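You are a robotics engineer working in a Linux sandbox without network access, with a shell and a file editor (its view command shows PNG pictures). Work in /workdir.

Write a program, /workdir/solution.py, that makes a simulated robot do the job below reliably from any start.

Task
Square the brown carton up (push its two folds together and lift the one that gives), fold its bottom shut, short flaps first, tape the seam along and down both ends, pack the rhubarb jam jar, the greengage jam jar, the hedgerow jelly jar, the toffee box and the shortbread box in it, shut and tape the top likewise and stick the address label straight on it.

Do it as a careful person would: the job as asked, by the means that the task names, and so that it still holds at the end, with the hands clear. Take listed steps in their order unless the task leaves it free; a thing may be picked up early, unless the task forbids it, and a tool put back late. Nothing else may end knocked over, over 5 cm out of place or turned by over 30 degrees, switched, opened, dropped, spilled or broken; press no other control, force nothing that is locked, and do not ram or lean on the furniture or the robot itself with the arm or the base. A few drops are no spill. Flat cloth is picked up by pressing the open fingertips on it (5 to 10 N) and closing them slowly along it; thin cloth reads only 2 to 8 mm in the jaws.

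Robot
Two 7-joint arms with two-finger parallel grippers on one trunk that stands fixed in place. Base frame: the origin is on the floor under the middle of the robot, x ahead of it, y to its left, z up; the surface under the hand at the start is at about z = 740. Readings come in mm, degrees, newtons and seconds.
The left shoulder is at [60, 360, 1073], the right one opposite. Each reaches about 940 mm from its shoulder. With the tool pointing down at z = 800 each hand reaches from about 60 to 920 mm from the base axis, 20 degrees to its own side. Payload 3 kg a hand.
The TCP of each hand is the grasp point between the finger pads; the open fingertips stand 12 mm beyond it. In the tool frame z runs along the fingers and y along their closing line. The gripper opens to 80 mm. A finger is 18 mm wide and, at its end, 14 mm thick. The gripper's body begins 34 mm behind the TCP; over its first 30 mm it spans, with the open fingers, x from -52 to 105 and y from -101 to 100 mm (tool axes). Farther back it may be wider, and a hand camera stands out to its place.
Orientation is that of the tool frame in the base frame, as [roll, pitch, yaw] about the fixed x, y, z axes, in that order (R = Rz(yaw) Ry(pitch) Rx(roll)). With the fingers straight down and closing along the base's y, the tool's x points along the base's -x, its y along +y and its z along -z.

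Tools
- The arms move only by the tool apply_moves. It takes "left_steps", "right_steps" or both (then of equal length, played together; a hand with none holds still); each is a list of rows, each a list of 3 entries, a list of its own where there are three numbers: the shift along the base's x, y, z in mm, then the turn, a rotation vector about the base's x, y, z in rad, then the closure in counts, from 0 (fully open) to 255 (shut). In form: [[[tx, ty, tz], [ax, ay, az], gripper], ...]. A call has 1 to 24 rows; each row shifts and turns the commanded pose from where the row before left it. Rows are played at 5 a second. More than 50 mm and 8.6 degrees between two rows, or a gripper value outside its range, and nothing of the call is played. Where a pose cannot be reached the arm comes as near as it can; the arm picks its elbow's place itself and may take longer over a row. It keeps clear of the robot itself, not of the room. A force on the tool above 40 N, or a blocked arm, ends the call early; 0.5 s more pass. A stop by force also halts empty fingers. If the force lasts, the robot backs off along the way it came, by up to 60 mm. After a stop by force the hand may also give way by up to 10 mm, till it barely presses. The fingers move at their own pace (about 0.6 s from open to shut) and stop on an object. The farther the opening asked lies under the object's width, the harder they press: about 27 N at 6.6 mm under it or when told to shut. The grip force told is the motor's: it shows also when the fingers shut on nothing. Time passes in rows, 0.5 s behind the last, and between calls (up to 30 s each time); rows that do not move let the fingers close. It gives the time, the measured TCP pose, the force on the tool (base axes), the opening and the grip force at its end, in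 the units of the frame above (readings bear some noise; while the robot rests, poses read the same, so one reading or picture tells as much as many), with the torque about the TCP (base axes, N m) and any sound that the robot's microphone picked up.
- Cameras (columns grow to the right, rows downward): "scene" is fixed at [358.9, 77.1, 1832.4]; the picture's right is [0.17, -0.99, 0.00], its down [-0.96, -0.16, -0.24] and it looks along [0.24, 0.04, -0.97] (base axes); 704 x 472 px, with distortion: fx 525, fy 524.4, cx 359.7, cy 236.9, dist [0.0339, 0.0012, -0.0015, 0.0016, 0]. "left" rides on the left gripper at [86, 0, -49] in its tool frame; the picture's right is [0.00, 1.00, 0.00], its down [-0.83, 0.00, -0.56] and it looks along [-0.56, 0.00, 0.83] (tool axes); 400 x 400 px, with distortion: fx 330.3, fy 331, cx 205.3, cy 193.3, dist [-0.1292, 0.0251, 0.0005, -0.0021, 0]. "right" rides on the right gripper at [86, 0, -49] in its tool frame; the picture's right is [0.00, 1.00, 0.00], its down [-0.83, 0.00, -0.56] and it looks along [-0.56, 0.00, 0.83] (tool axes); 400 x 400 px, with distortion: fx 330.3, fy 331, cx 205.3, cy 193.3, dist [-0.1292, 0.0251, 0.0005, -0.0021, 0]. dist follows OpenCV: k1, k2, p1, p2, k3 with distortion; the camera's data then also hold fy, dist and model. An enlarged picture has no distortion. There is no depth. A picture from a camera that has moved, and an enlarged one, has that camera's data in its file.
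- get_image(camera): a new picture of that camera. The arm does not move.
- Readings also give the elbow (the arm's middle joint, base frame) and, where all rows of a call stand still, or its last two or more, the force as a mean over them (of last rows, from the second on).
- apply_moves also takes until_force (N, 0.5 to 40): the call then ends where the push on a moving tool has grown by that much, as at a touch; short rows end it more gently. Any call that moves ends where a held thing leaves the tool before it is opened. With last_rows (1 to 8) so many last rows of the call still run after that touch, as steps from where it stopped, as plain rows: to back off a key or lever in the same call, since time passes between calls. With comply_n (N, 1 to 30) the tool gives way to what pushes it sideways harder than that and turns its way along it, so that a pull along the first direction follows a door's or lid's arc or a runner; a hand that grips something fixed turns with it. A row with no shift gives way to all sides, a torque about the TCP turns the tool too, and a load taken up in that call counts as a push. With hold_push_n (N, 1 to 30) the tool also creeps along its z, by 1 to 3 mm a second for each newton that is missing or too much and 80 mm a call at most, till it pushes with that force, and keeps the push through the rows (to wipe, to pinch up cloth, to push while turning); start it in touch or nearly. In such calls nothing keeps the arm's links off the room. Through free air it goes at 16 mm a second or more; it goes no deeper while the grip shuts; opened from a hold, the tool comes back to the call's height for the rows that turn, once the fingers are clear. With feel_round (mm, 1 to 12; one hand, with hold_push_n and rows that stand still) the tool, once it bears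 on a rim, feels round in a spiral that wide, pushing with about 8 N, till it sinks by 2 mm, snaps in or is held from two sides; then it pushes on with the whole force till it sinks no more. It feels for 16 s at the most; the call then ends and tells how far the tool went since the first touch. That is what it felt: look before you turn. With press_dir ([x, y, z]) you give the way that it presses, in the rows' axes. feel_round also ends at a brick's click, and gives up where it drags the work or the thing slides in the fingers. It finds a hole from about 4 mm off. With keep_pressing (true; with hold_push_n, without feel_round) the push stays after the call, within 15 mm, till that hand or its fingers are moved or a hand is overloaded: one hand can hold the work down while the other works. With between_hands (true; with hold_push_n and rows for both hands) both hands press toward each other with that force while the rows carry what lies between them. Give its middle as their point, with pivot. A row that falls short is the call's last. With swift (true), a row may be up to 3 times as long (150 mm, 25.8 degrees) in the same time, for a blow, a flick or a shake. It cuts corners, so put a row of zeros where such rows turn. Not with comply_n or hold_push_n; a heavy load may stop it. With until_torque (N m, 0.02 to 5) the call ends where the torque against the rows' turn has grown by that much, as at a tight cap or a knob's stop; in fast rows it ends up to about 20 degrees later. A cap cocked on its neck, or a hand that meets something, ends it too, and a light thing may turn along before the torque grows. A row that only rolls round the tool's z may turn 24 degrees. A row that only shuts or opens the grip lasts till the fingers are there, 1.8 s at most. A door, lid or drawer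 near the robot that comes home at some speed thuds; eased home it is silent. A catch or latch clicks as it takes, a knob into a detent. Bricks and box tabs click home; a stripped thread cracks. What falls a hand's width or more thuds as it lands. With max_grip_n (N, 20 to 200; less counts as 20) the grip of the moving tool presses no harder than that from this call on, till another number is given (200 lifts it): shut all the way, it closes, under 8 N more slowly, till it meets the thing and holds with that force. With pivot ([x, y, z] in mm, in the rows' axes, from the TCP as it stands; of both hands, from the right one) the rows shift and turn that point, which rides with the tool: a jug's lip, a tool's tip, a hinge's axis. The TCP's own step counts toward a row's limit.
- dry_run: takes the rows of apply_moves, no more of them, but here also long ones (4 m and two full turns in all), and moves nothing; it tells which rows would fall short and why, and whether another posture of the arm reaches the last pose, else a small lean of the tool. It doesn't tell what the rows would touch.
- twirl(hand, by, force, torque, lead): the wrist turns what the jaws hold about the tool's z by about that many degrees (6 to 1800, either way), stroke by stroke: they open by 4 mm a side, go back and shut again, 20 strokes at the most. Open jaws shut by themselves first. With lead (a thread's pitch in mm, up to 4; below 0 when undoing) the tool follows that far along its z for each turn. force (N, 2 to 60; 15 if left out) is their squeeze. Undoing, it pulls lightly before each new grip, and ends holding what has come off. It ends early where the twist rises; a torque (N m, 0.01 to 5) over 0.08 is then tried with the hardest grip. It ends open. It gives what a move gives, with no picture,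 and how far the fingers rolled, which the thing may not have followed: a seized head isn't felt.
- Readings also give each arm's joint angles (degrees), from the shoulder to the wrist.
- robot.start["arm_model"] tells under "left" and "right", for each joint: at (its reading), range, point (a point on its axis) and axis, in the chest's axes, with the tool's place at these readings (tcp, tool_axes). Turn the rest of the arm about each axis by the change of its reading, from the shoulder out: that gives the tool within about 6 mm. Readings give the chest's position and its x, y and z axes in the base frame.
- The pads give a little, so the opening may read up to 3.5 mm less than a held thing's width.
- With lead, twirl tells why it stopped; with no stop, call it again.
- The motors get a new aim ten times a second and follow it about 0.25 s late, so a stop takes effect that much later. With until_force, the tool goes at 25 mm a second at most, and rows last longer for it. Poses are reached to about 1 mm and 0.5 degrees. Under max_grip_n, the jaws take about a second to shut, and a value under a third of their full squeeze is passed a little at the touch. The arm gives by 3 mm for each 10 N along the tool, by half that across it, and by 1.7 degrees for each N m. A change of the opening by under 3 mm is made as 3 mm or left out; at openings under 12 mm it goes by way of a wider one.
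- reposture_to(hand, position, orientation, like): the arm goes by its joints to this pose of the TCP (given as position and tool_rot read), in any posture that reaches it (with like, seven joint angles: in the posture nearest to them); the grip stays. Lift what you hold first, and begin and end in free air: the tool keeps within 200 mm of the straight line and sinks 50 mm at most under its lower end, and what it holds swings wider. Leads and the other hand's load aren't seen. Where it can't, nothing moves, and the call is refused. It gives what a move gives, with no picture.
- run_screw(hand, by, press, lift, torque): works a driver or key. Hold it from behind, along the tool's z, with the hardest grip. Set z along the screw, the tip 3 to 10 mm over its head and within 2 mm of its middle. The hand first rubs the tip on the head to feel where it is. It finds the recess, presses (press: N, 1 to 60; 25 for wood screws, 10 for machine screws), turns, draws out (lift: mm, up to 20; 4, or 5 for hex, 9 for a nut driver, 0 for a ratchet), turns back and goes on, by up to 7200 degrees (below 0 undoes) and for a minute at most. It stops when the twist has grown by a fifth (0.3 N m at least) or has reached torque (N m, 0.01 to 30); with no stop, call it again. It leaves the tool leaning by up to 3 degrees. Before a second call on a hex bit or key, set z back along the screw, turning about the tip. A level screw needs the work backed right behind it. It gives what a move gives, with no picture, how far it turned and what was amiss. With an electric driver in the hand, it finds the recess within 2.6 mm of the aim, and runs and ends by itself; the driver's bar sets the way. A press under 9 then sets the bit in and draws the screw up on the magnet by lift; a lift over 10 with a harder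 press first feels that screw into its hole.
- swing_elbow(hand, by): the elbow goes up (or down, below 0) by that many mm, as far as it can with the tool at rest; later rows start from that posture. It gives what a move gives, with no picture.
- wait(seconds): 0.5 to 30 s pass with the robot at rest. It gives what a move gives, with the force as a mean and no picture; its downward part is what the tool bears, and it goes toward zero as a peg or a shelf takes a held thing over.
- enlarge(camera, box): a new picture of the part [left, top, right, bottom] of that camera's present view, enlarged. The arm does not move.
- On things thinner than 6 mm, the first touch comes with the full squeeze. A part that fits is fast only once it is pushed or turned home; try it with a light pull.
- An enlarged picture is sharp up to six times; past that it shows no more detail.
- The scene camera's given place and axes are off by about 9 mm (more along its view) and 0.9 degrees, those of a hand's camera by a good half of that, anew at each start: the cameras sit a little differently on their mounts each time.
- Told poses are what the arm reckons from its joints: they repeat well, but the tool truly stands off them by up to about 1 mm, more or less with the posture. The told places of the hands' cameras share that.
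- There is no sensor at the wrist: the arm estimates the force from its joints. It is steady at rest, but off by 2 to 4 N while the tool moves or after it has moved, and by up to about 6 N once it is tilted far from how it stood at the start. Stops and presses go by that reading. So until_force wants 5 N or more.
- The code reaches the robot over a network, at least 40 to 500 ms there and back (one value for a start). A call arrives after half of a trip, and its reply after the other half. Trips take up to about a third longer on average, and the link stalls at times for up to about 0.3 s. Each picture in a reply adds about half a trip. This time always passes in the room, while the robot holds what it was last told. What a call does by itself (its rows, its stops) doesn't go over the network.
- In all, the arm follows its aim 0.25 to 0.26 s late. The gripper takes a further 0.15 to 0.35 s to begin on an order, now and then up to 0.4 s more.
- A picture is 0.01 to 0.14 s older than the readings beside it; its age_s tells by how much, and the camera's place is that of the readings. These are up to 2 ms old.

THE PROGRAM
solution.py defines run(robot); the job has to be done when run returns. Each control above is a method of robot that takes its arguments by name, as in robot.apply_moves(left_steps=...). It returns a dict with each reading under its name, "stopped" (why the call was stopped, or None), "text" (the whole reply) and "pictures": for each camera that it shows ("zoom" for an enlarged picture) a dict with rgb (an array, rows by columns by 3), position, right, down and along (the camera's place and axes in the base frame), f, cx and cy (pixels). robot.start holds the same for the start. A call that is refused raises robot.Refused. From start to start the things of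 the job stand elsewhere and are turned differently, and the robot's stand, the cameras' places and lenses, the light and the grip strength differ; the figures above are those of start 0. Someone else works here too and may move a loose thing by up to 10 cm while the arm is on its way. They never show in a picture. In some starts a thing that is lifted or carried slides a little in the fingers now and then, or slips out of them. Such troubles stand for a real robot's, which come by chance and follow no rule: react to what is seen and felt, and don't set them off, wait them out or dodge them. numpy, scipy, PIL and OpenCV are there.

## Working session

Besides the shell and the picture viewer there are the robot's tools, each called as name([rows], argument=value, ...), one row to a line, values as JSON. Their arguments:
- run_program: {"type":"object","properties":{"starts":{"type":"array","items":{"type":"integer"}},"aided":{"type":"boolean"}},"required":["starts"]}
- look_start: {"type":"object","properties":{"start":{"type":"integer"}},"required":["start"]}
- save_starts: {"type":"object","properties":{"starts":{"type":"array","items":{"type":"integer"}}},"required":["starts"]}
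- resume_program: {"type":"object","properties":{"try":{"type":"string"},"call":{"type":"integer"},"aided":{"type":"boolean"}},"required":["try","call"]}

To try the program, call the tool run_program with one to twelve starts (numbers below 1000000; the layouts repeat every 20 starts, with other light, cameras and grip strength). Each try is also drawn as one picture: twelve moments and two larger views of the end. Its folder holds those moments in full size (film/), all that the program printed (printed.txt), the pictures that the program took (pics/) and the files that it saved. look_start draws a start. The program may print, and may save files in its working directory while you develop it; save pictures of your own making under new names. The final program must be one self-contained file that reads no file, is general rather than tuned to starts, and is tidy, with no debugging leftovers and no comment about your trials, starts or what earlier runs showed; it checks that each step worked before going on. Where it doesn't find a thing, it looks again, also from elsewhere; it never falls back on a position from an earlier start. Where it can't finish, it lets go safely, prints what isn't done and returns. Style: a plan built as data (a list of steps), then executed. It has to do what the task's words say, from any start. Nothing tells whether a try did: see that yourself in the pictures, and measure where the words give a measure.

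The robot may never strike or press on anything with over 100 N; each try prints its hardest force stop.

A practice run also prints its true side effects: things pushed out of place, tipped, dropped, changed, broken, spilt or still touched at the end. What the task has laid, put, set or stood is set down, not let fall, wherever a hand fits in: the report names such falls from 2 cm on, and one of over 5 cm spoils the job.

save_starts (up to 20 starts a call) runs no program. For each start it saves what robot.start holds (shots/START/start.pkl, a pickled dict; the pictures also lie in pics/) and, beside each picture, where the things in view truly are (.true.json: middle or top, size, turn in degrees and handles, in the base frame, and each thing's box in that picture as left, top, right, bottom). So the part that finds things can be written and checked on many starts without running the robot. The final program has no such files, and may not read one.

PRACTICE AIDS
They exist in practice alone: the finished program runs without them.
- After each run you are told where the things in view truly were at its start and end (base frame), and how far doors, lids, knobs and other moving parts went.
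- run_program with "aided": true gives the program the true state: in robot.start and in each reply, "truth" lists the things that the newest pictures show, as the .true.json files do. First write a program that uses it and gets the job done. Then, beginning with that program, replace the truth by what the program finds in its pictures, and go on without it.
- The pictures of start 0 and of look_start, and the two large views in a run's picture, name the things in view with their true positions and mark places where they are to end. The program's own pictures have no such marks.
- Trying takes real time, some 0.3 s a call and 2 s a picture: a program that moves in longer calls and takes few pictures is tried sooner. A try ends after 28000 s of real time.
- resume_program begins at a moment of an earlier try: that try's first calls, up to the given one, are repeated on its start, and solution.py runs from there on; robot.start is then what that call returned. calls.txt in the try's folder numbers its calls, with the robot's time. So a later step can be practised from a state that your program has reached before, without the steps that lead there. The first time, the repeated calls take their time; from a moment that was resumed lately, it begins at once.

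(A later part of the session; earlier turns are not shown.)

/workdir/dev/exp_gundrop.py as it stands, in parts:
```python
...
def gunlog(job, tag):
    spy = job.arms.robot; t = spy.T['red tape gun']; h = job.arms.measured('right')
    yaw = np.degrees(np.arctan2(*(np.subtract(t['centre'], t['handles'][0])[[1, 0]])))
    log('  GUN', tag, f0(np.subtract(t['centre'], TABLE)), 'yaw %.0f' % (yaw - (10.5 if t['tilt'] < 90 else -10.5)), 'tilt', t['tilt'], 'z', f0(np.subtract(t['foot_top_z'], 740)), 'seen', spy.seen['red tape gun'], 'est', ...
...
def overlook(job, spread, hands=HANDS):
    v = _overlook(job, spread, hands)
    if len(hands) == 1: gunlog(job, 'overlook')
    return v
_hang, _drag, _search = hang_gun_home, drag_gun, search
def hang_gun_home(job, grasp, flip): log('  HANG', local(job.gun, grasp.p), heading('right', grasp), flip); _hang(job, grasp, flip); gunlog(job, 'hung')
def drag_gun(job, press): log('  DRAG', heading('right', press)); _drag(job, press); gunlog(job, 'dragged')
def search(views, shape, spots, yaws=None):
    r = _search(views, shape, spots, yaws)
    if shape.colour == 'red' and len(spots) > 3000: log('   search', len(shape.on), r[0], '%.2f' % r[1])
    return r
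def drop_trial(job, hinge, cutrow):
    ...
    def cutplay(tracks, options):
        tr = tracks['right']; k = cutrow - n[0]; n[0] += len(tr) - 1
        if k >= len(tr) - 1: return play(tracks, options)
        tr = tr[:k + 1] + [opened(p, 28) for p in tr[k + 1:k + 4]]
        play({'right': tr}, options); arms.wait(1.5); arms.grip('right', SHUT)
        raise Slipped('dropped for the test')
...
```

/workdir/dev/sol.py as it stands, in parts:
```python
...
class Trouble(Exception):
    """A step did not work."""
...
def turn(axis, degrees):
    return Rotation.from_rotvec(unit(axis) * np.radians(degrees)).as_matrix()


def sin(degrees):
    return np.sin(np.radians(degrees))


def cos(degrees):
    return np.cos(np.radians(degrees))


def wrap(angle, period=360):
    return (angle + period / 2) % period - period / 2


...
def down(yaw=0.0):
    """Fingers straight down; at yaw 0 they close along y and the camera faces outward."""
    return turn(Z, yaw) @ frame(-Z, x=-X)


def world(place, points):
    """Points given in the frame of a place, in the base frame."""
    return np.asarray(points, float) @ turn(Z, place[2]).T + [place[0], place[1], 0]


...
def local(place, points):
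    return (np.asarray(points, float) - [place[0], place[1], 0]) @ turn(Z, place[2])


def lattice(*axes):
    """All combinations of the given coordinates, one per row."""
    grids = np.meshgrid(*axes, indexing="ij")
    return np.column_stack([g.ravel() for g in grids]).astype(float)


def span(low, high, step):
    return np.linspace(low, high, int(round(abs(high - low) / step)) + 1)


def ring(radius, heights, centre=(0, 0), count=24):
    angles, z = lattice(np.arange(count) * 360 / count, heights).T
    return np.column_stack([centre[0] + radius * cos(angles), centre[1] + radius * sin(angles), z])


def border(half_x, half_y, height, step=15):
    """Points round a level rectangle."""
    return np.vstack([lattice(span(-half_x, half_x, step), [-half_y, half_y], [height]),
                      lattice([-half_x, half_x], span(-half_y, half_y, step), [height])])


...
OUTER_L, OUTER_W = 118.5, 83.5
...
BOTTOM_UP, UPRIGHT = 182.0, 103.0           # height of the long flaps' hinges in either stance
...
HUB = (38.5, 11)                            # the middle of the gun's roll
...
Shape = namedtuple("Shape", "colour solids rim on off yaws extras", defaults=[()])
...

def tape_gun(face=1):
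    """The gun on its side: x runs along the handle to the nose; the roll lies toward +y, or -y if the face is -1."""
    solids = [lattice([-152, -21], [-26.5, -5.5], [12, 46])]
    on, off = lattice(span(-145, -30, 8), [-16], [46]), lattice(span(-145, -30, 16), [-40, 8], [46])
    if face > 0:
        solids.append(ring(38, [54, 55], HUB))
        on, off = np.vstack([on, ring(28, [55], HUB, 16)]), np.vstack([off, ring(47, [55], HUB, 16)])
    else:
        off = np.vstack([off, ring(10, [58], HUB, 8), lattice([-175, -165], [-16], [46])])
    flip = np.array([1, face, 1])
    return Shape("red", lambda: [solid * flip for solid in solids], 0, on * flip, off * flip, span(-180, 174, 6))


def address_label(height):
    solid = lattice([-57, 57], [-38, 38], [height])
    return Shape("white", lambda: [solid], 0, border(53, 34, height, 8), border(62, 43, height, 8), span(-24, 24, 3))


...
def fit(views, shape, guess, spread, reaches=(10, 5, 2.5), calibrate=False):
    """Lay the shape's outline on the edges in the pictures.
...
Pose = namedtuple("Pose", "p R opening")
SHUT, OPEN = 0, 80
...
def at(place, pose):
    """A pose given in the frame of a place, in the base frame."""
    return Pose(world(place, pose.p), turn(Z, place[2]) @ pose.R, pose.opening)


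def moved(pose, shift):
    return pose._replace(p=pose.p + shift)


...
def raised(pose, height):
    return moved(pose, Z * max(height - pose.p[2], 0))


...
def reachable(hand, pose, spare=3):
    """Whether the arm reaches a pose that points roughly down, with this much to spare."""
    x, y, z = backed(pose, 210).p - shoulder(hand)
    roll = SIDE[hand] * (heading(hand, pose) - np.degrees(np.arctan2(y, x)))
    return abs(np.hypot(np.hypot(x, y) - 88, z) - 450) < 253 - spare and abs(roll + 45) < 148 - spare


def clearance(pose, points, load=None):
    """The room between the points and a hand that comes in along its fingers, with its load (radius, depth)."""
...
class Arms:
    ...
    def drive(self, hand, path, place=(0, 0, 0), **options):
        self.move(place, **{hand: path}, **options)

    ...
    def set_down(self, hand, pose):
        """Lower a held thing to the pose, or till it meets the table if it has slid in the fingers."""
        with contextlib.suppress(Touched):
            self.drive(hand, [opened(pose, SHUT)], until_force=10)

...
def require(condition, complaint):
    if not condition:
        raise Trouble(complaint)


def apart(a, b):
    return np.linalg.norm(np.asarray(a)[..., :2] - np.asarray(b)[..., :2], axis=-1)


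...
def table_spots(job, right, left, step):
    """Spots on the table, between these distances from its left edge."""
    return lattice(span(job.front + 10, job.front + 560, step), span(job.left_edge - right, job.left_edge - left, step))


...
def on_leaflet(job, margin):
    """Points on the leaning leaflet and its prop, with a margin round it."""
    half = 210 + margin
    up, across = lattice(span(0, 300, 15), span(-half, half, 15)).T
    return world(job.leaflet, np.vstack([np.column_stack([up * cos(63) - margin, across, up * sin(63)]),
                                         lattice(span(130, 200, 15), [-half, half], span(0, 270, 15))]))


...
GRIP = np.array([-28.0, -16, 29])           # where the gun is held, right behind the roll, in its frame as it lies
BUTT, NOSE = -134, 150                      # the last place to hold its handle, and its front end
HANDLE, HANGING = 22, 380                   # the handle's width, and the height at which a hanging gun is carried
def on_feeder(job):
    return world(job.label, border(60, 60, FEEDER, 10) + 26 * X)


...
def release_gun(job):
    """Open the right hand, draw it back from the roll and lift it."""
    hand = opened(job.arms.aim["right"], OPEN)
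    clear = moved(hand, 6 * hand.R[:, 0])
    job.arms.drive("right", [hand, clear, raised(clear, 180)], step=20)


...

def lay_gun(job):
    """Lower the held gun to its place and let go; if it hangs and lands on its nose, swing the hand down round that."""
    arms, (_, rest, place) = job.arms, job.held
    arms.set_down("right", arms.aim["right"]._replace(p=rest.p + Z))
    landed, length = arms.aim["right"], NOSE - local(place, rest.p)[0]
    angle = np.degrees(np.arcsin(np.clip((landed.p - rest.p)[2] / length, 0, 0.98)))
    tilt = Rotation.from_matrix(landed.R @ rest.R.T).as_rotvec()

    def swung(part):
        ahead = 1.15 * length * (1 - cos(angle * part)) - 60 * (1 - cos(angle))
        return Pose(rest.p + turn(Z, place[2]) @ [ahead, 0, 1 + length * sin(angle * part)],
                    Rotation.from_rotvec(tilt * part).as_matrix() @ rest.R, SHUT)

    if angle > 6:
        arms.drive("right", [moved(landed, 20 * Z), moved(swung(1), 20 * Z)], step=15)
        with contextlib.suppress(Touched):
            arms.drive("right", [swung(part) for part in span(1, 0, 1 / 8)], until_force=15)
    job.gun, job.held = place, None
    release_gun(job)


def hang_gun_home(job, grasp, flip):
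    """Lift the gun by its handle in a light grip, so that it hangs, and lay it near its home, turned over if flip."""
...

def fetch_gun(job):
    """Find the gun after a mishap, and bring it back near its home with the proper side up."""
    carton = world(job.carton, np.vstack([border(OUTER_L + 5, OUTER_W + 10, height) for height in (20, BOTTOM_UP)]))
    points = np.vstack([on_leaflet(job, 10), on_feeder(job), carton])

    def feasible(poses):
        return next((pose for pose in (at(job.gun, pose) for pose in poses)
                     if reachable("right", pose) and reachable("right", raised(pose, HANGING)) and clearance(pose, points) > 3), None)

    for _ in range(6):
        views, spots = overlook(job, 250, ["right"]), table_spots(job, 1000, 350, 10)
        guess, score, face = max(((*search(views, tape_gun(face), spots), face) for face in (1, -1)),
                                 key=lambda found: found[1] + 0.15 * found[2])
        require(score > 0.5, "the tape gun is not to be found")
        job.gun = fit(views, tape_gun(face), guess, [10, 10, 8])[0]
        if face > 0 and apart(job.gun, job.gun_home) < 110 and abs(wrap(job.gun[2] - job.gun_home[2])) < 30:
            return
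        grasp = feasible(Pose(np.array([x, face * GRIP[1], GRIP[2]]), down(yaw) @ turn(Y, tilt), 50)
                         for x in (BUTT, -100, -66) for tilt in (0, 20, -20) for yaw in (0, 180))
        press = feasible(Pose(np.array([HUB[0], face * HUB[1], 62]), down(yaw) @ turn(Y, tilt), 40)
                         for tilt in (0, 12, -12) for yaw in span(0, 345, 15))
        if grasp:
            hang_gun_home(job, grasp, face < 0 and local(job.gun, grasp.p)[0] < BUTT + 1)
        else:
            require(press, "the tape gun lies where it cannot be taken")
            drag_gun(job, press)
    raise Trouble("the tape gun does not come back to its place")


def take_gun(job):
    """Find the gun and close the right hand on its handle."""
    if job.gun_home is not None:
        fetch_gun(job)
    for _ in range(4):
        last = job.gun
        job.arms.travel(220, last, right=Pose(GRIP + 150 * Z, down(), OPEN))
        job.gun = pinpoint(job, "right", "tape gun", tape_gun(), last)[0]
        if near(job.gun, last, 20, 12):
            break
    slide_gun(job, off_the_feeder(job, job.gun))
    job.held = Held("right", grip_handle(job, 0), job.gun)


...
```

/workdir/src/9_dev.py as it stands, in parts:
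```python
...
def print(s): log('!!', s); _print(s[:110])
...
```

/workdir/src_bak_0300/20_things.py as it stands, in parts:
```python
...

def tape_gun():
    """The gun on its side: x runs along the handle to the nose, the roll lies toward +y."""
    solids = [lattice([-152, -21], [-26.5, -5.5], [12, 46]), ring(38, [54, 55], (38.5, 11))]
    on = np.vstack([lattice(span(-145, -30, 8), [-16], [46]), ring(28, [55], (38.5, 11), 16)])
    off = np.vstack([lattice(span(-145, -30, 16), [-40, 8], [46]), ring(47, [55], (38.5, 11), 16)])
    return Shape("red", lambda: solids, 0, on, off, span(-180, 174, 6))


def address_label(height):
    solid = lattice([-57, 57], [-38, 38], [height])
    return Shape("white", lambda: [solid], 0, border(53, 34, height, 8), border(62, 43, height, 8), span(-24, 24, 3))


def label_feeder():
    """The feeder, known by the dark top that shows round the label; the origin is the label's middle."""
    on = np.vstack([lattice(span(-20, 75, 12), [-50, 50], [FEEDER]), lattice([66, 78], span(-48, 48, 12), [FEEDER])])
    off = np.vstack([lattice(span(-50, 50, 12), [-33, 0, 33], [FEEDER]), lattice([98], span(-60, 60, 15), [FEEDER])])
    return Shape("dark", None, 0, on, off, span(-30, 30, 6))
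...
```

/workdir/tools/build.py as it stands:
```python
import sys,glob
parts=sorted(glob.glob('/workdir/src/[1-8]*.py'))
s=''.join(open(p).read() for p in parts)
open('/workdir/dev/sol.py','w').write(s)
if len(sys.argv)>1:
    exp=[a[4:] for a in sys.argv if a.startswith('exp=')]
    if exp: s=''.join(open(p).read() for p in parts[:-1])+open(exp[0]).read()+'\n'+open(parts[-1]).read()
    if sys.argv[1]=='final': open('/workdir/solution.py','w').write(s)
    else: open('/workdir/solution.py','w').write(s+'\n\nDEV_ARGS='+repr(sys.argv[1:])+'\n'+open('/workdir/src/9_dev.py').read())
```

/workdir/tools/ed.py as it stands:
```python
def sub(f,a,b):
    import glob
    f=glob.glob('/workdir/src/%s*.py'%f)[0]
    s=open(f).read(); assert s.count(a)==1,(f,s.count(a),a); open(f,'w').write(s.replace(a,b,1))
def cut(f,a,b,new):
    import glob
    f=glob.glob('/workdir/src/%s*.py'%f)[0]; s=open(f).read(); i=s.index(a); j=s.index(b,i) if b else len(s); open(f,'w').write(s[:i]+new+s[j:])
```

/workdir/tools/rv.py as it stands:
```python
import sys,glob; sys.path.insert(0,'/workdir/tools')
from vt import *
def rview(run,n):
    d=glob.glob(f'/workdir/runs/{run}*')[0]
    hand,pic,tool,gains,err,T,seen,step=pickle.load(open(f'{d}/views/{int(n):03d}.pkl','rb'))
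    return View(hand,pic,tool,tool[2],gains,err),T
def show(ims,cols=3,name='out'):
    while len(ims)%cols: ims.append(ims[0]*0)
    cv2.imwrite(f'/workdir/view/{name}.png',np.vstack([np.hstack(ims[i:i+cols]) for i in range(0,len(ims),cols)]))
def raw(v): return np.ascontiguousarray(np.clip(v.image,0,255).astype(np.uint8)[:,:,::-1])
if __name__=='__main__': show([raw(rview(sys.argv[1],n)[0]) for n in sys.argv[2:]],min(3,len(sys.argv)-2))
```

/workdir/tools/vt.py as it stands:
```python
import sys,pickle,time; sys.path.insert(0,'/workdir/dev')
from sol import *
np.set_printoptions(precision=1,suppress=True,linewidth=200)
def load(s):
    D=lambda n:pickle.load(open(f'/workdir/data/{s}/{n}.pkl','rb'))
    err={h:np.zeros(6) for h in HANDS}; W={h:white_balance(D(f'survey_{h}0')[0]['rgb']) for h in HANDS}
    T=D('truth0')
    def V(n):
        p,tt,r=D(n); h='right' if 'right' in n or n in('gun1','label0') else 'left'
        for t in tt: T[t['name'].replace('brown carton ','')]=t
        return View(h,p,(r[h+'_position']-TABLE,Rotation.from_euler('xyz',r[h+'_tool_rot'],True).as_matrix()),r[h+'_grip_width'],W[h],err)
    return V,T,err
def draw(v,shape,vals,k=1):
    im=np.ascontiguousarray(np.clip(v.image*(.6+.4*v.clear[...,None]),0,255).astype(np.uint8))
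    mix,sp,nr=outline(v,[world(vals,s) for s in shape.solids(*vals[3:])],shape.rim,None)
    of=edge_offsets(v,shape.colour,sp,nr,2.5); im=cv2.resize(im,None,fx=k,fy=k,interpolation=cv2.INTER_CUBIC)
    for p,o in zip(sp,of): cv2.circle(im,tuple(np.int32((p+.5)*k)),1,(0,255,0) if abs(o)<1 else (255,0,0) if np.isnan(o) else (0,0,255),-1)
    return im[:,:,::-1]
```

```bash
cd /workdir && rm -f view/out.png; python3 - <<'E'
import sys; sys.path.insert(0,'tools')
from rv import *
ims=[raw(rview(r,n)[0]) for r,n in (('084_start56',206),('084_start56',208),('084_start81',190),('084_start81',192),('084_start81',212),('084_start70',208))]
show(ims,3)
E
```

```text
(no output)
```

View /workdir/view/out.png

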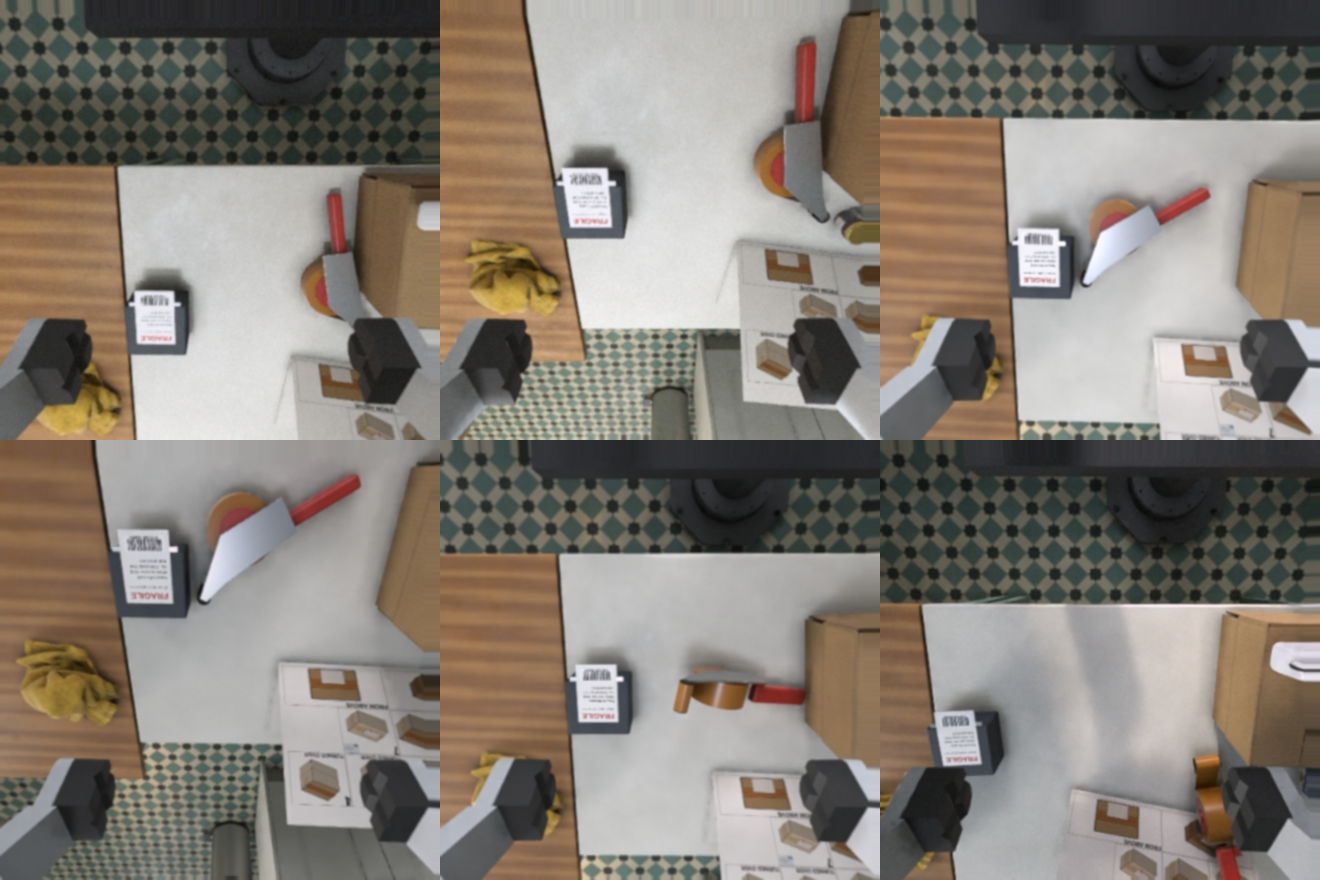

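```bash
cd /workdir && python3 - <<'E'
import sys; sys.path.insert(0,'tools')
from ed import *
cut('20','def tape_gun(face=1):','def address_label','''def tape_gun():
    """The gun on its side plate: x runs along the handle to the nose, the roll lies toward +y."""
    solids = [lattice([-152, -21], [-26.5, -5.5], [12, 46]), ring(38, [54, 55], HUB)]
    on = np.vstack([lattice(span(-145, -30, 8), [-16], [46]), ring(28, [55], HUB, 16)])
    off = np.vstack([lattice(span(-145, -30, 16), [-40, 8], [46]), ring(47, [55], HUB, 16)])
    return Shape("red", lambda: solids, 0, on, off, span(-180, 174, 6))


def overturned_gun():
    """The gun with its side plate up, which hides the handle's front and most of the hub; the roll lies toward -y."""
    solids = [lattice([-152, -45], [5.5, 26.5], [12, 46])]
    on = np.vstack([lattice(span(-145, -55, 10), [16], [46]), lattice(span(24, 54, 6), [-37], [55])])
    off = np.vstack([lattice([-145, -100, -55], [-8, 40], [46]), lattice([-168, -20, 10, 40], [16], [52])])
    return Shape("red", lambda: solids, 0, on, off, span(-180, 174, 6))


''')
cut('70','def lay_gun(job)','def hang_gun_home','''def lay_gun(job):
    """Lower the held gun to its place and let go; if it hangs and lands on its nose, swing the hand down round that."""
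    arms, (_, rest, place) = job.arms, job.held
    arms.set_down("right", arms.aim["right"]._replace(p=rest.p + Z))
    landed, length = arms.aim["right"], NOSE - local(place, rest.p)[0]
    angle = np.degrees(np.arcsin(min((landed.p[2] + 5) / length, 1)))
    tilt = Rotation.from_matrix(landed.R @ rest.R.T).as_rotvec()

    def swung(part):
        ahead = max(1.1 * length * (1 - cos(angle * part)) - 90 * (1 - cos(angle)), 0)
        height = 1 + (landed.p[2] + 8 - rest.p[2]) * sin(angle * part) / sin(angle)
        return Pose(rest.p + turn(Z, place[2]) @ [ahead, 0, height], Rotation.from_rotvec(tilt * part).as_matrix() @ rest.R, SHUT)

    if landed.p[2] > rest.p[2] + 25:
        arms.drive("right", [moved(landed, 20 * Z), moved(swung(1), 12 * Z)], step=15)
        with contextlib.suppress(Touched):
            arms.drive("right", [swung(part) for part in span(1, 0, 1 / 10)], until_force=20)
    job.gun, job.held = place, None
    release_gun(job)


''')
cut('70','def fetch_gun','def take_gun','''def first_free(job, poses, *points):
    """The first of these poses round the gun that the right hand reaches past all other things, or None."""
    carton = [border(OUTER_L + 5, OUTER_W + 10, height) for height in (20, BOTTOM_UP)]
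    left_hand = [ring(120, [300], job.anchor.p)] if job.anchor else []
    points = np.vstack([on_leaflet(job, 10), on_feeder(job), world(job.carton, np.vstack(carton)), *left_hand, *points])
    return next((pose for pose in (at(job.gun, pose) for pose in poses) if clearance(pose, points) > 3
                 and reachable("right", pose) and reachable("right", raised(pose, HANGING))), None)


def fetch_gun(job):
    """Find the gun after a mishap, and bring it back near its home with the proper side up."""
    shapes = {1: tape_gun(), -1: overturned_gun()}
    for _ in range(6):
        views, spots = overlook(job, 250, ["right"]), table_spots(job, 1000, 350, 8)
        guess, score, face = max(((*search(views, shape, spots), face) for face, shape in shapes.items()),
                                 key=lambda found: found[1])
        require(score > 0.65, "the tape gun does not lie on the table")
        job.gun = fit(views, shapes[face], guess, [10, 10, 8])[0]
        if (face > 0 and apart(job.gun, job.gun_home) < 110 and abs(wrap(job.gun[2] - job.gun_home[2])) < 30
                and first_free(job, [Pose(GRIP + 17 * Z, down(), OPEN)])):
            return
        hub = np.array([HUB[0], face * HUB[1], 62])
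        grasp = first_free(job, [Pose(np.array([x, face * GRIP[1], GRIP[2]]), down(yaw) @ turn(Y, tilt), 50)
                                 for x in (BUTT, -100, -66) for tilt in (0, 20, -20) for yaw in (0, 180)],
                           world(job.gun, ring(55, [58], hub)))
        press = first_free(job, [Pose(hub, down(yaw) @ turn(Y, tilt), 40) for tilt in (0, 12, -12) for yaw in span(0, 345, 15)])
        if grasp:
            hang_gun_home(job, grasp, face < 0 and local(job.gun, grasp.p)[0] < BUTT + 1)
        else:
            require(press, "the tape gun lies where it cannot be taken")
            drag_gun(job, press)
    raise Trouble("the tape gun does not come back to its place")


''')
E
sed -i "s/play({'right': tr}, options); arms.wait(1.5); arms.grip('right', SHUT)/play({'right': tr}, options); arms.play = play; arms.grip('right', 45); arms.wait(1.5); arms.grip('right', SHUT)/" dev/exp_gundrop.py
python3 tools/build.py; cat > /tmp/t.py <<'E'
import sys; sys.path.insert(0,'/workdir/tools')
from rv import *
import time
for r,ns in (('084_start56',(206,208)),('084_start81',(190,192)),('084_start81',(205,207)),('084_start81',(212,214)),('084_start81',(219,221)),('084_start70',(208,210)),('084_start55',(201,203)),('084_start55',(209,211))):
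    vs=[rview(r,n) for n in ns]; T=vs[-1][1]['red tape gun']; vs=[v[0] for v in vs]
    spots=lattice(span(300,900,8),span(-500,150,8)); t=time.time(); o=''
    for sh in (tape_gun(),overturned_gun()):
        g,s=search(vs,sh,spots); p,q=fit(vs,sh,g,[10,10,8]); o+=f' | {g} {s:.2f} -> {p.round()} {q.round(2)}'
    print(r,T['centre'],T['yaw'],T['tilt'],o,'%.0fs'%(time.time()-t))
E
python3 /tmp/t.py
```

```text
084_start56 [616.0, -21.0, 767.0] 9.0 176  | [ 428.   -50.6 -174. ] 0.47 -> [ 428.  -57. -169.] [0.3 0.5] | [612.  -18.5  12. ] 1.00 -> [617. -21.  11.] [0.7 0.7] 2s
084_start81 [508.0, -194.0, 767.0] -60.0 176  | [ 524. -171.  -60.] 0.44 -> [ 525. -159.  -59.] [0.4 0.5] | [ 508.  -195.1  -60. ] 1.00 -> [ 511. -198.  -59.] [1.  0.9] 2s
084_start81 [553.0, -161.0, 893.0] -45.0 90  | [588.  101.9  84. ] 0.55 -> [595.  86.  82.] [0.3 0.4] | [628.   77.8  78. ] 0.86 -> [628.  89.  82.] [0.5 0.5] 2s
084_start81 [568.0, -107.0, 789.0] -101.0 90  | [588.   77.8  78. ] 0.38 -> [577.  82.  88.] [0.3 0.4] | [628.   69.8  78. ] 0.65 -> [609.  80.  88.] [0.6 0.5] 2s
084_start81 [552.0, -115.0, 789.0] -96.0 90  | [532.   45.7  96. ] 0.43 -> [545.  42.  93.] [0.4 0.3] | [ 516.  -130.9 -108. ] 0.62 -> [ 546. -130.  -90.] [0.7 0.3] 2s
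084_start70 [648.0, -286.0, 1058.0] 0.0 90  | [ 892.     5.6 -174. ] 0.44 -> [ 885.   16. -173.] [0.4 0.2] | [ 900.   -18.5 -120. ] 0.65 -> [ 924.  -18. -116.] [0.2 0.2] 2s
084_start55 [635.0, -164.0, 1059.0] 0.0 90  | [ 684.   -18.5 -132. ] 1.00 -> [ 689.  -13. -136.] [0.8 0.8] | [708.   53.7  72. ] 0.75 -> [702.  70.  77.] [0.2 0.2] 2s
084_start55 [628.0, -118.0, 769.0] -135.0 0  | [ 628.  -114.8 -138. ] 1.00 -> [ 630. -113. -135.] [0.8 0.8] | [652.  -42.6  72. ] 0.76 -> [682. -48.  55.] [0.4 0.4] 2s
```

```bash
cd /workdir; ls; wc -l src/*; cat dev/exp_gundrop.py
```

```text
data
dev
pics
runs
shots
solution.py
src
src_bak_0050
src_bak_0300
src_bak_2110
src_bak_2240
start0
tools
view
    96 src/10_head.py
   127 src/20_things.py
   227 src/30_vision.py
   182 src/40_arms.py
   153 src/50_find.py
   289 src/55_goods.py
   331 src/60_carton.py
   421 src/70_tape.py
   107 src/80_plan.py
    95 src/9_dev.py
  2028 total
_tape_seam = tape_seam
def gunlog(job, tag):
    spy = job.arms.robot; t = spy.T['red tape gun']; h = job.arms.measured('right')
    yaw = np.degrees(np.arctan2(*(np.subtract(t['centre'], t['handles'][0])[[1, 0]])))
    log('  GUN', tag, f0(np.subtract(t['centre'], TABLE)), 'yaw %.0f' % (yaw - (10.5 if t['tilt'] < 90 else -10.5)), 'tilt', t['tilt'], 'z', f0(np.subtract(t['foot_top_z'], 740)), 'seen', spy.seen['red tape gun'], 'est', job.gun)
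_overlook = overlook
def overlook(job, spread, hands=HANDS):
    v = _overlook(job, spread, hands)
    if len(hands) == 1: gunlog(job, 'overlook')
    return v
_hang, _drag, _search = hang_gun_home, drag_gun, search
def hang_gun_home(job, grasp, flip): log('  HANG', local(job.gun, grasp.p), heading('right', grasp), flip); _hang(job, grasp, flip); gunlog(job, 'hung')
def drag_gun(job, press): log('  DRAG', heading('right', press)); _drag(job, press); gunlog(job, 'dragged')
def search(views, shape, spots, yaws=None):
    r = _search(views, shape, spots, yaws)
    if shape.colour == 'red' and len(spots) > 3000: log('   search', len(shape.on), r[0], '%.2f' % r[1])
    return r
def drop_trial(job, hinge, cutrow):
    arms, top, tail = job.arms, hinge + CARD / 2, TAILS[hinge]
    take_gun(job)
    carton, roller = job.carton, Roller(job, top)
    lifted = moved(arms.aim["right"], 100 * Z)
    path = [lifted, Pose(raised(lifted, 280).p + 30 * Y, gun_axes(90) @ down(), SHUT),
                    at(carton, Pose(np.array([160, -225, top + 200]), gun_axes(20) @ down(), SHUT)),
                    roller.pose(OUTER_L, 40, 0, 3, gap=18), roller.pose(OUTER_L, -tail, 0, 3, gap=12)]
    play, n = arms.play, [0]
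    def cutplay(tracks, options):
        tr = tracks['right']; k = cutrow - n[0]; n[0] += len(tr) - 1
        if k >= len(tr) - 1: return play(tracks, options)
        tr = tr[:k + 1] + [opened(p, 28) for p in tr[k + 1:k + 4]]
        play({'right': tr}, options); arms.play = play; arms.grip('right', 45); arms.wait(1.5); arms.grip('right', SHUT)
        raise Slipped('dropped for the test')
    arms.play = cutplay
    try: carry_gun(job, path); raise Trouble('not dropped')
    except Trouble as e:
        del arms.play; log('  DROP', cutrow, f0(arms.aim['right'].p), e)
        free_hand(job, e)
def tape_seam(job, attempt, hinge):
    arms = job.arms; rng = np.random.default_rng(int(abs(job.carton[0] * 1000)) + int(OPT.get('seed', 0)))
    hold_shut(job, hinge, 4)
    rows = [int(r) for r in OPT['rows'].split(',')] if 'rows' in OPT else rng.integers(10, 46, int(OPT.get('drops', 8)))
    for row in rows:
        for _ in range(3):
            try: drop_trial(job, hinge, row); break
            except Trouble as e:
                log('!!', e); draw_in(job)
                if job.held: free_hand(job, e)
        else: raise StopIteration
    fetch_gun(job)
    raise StopIteration
```

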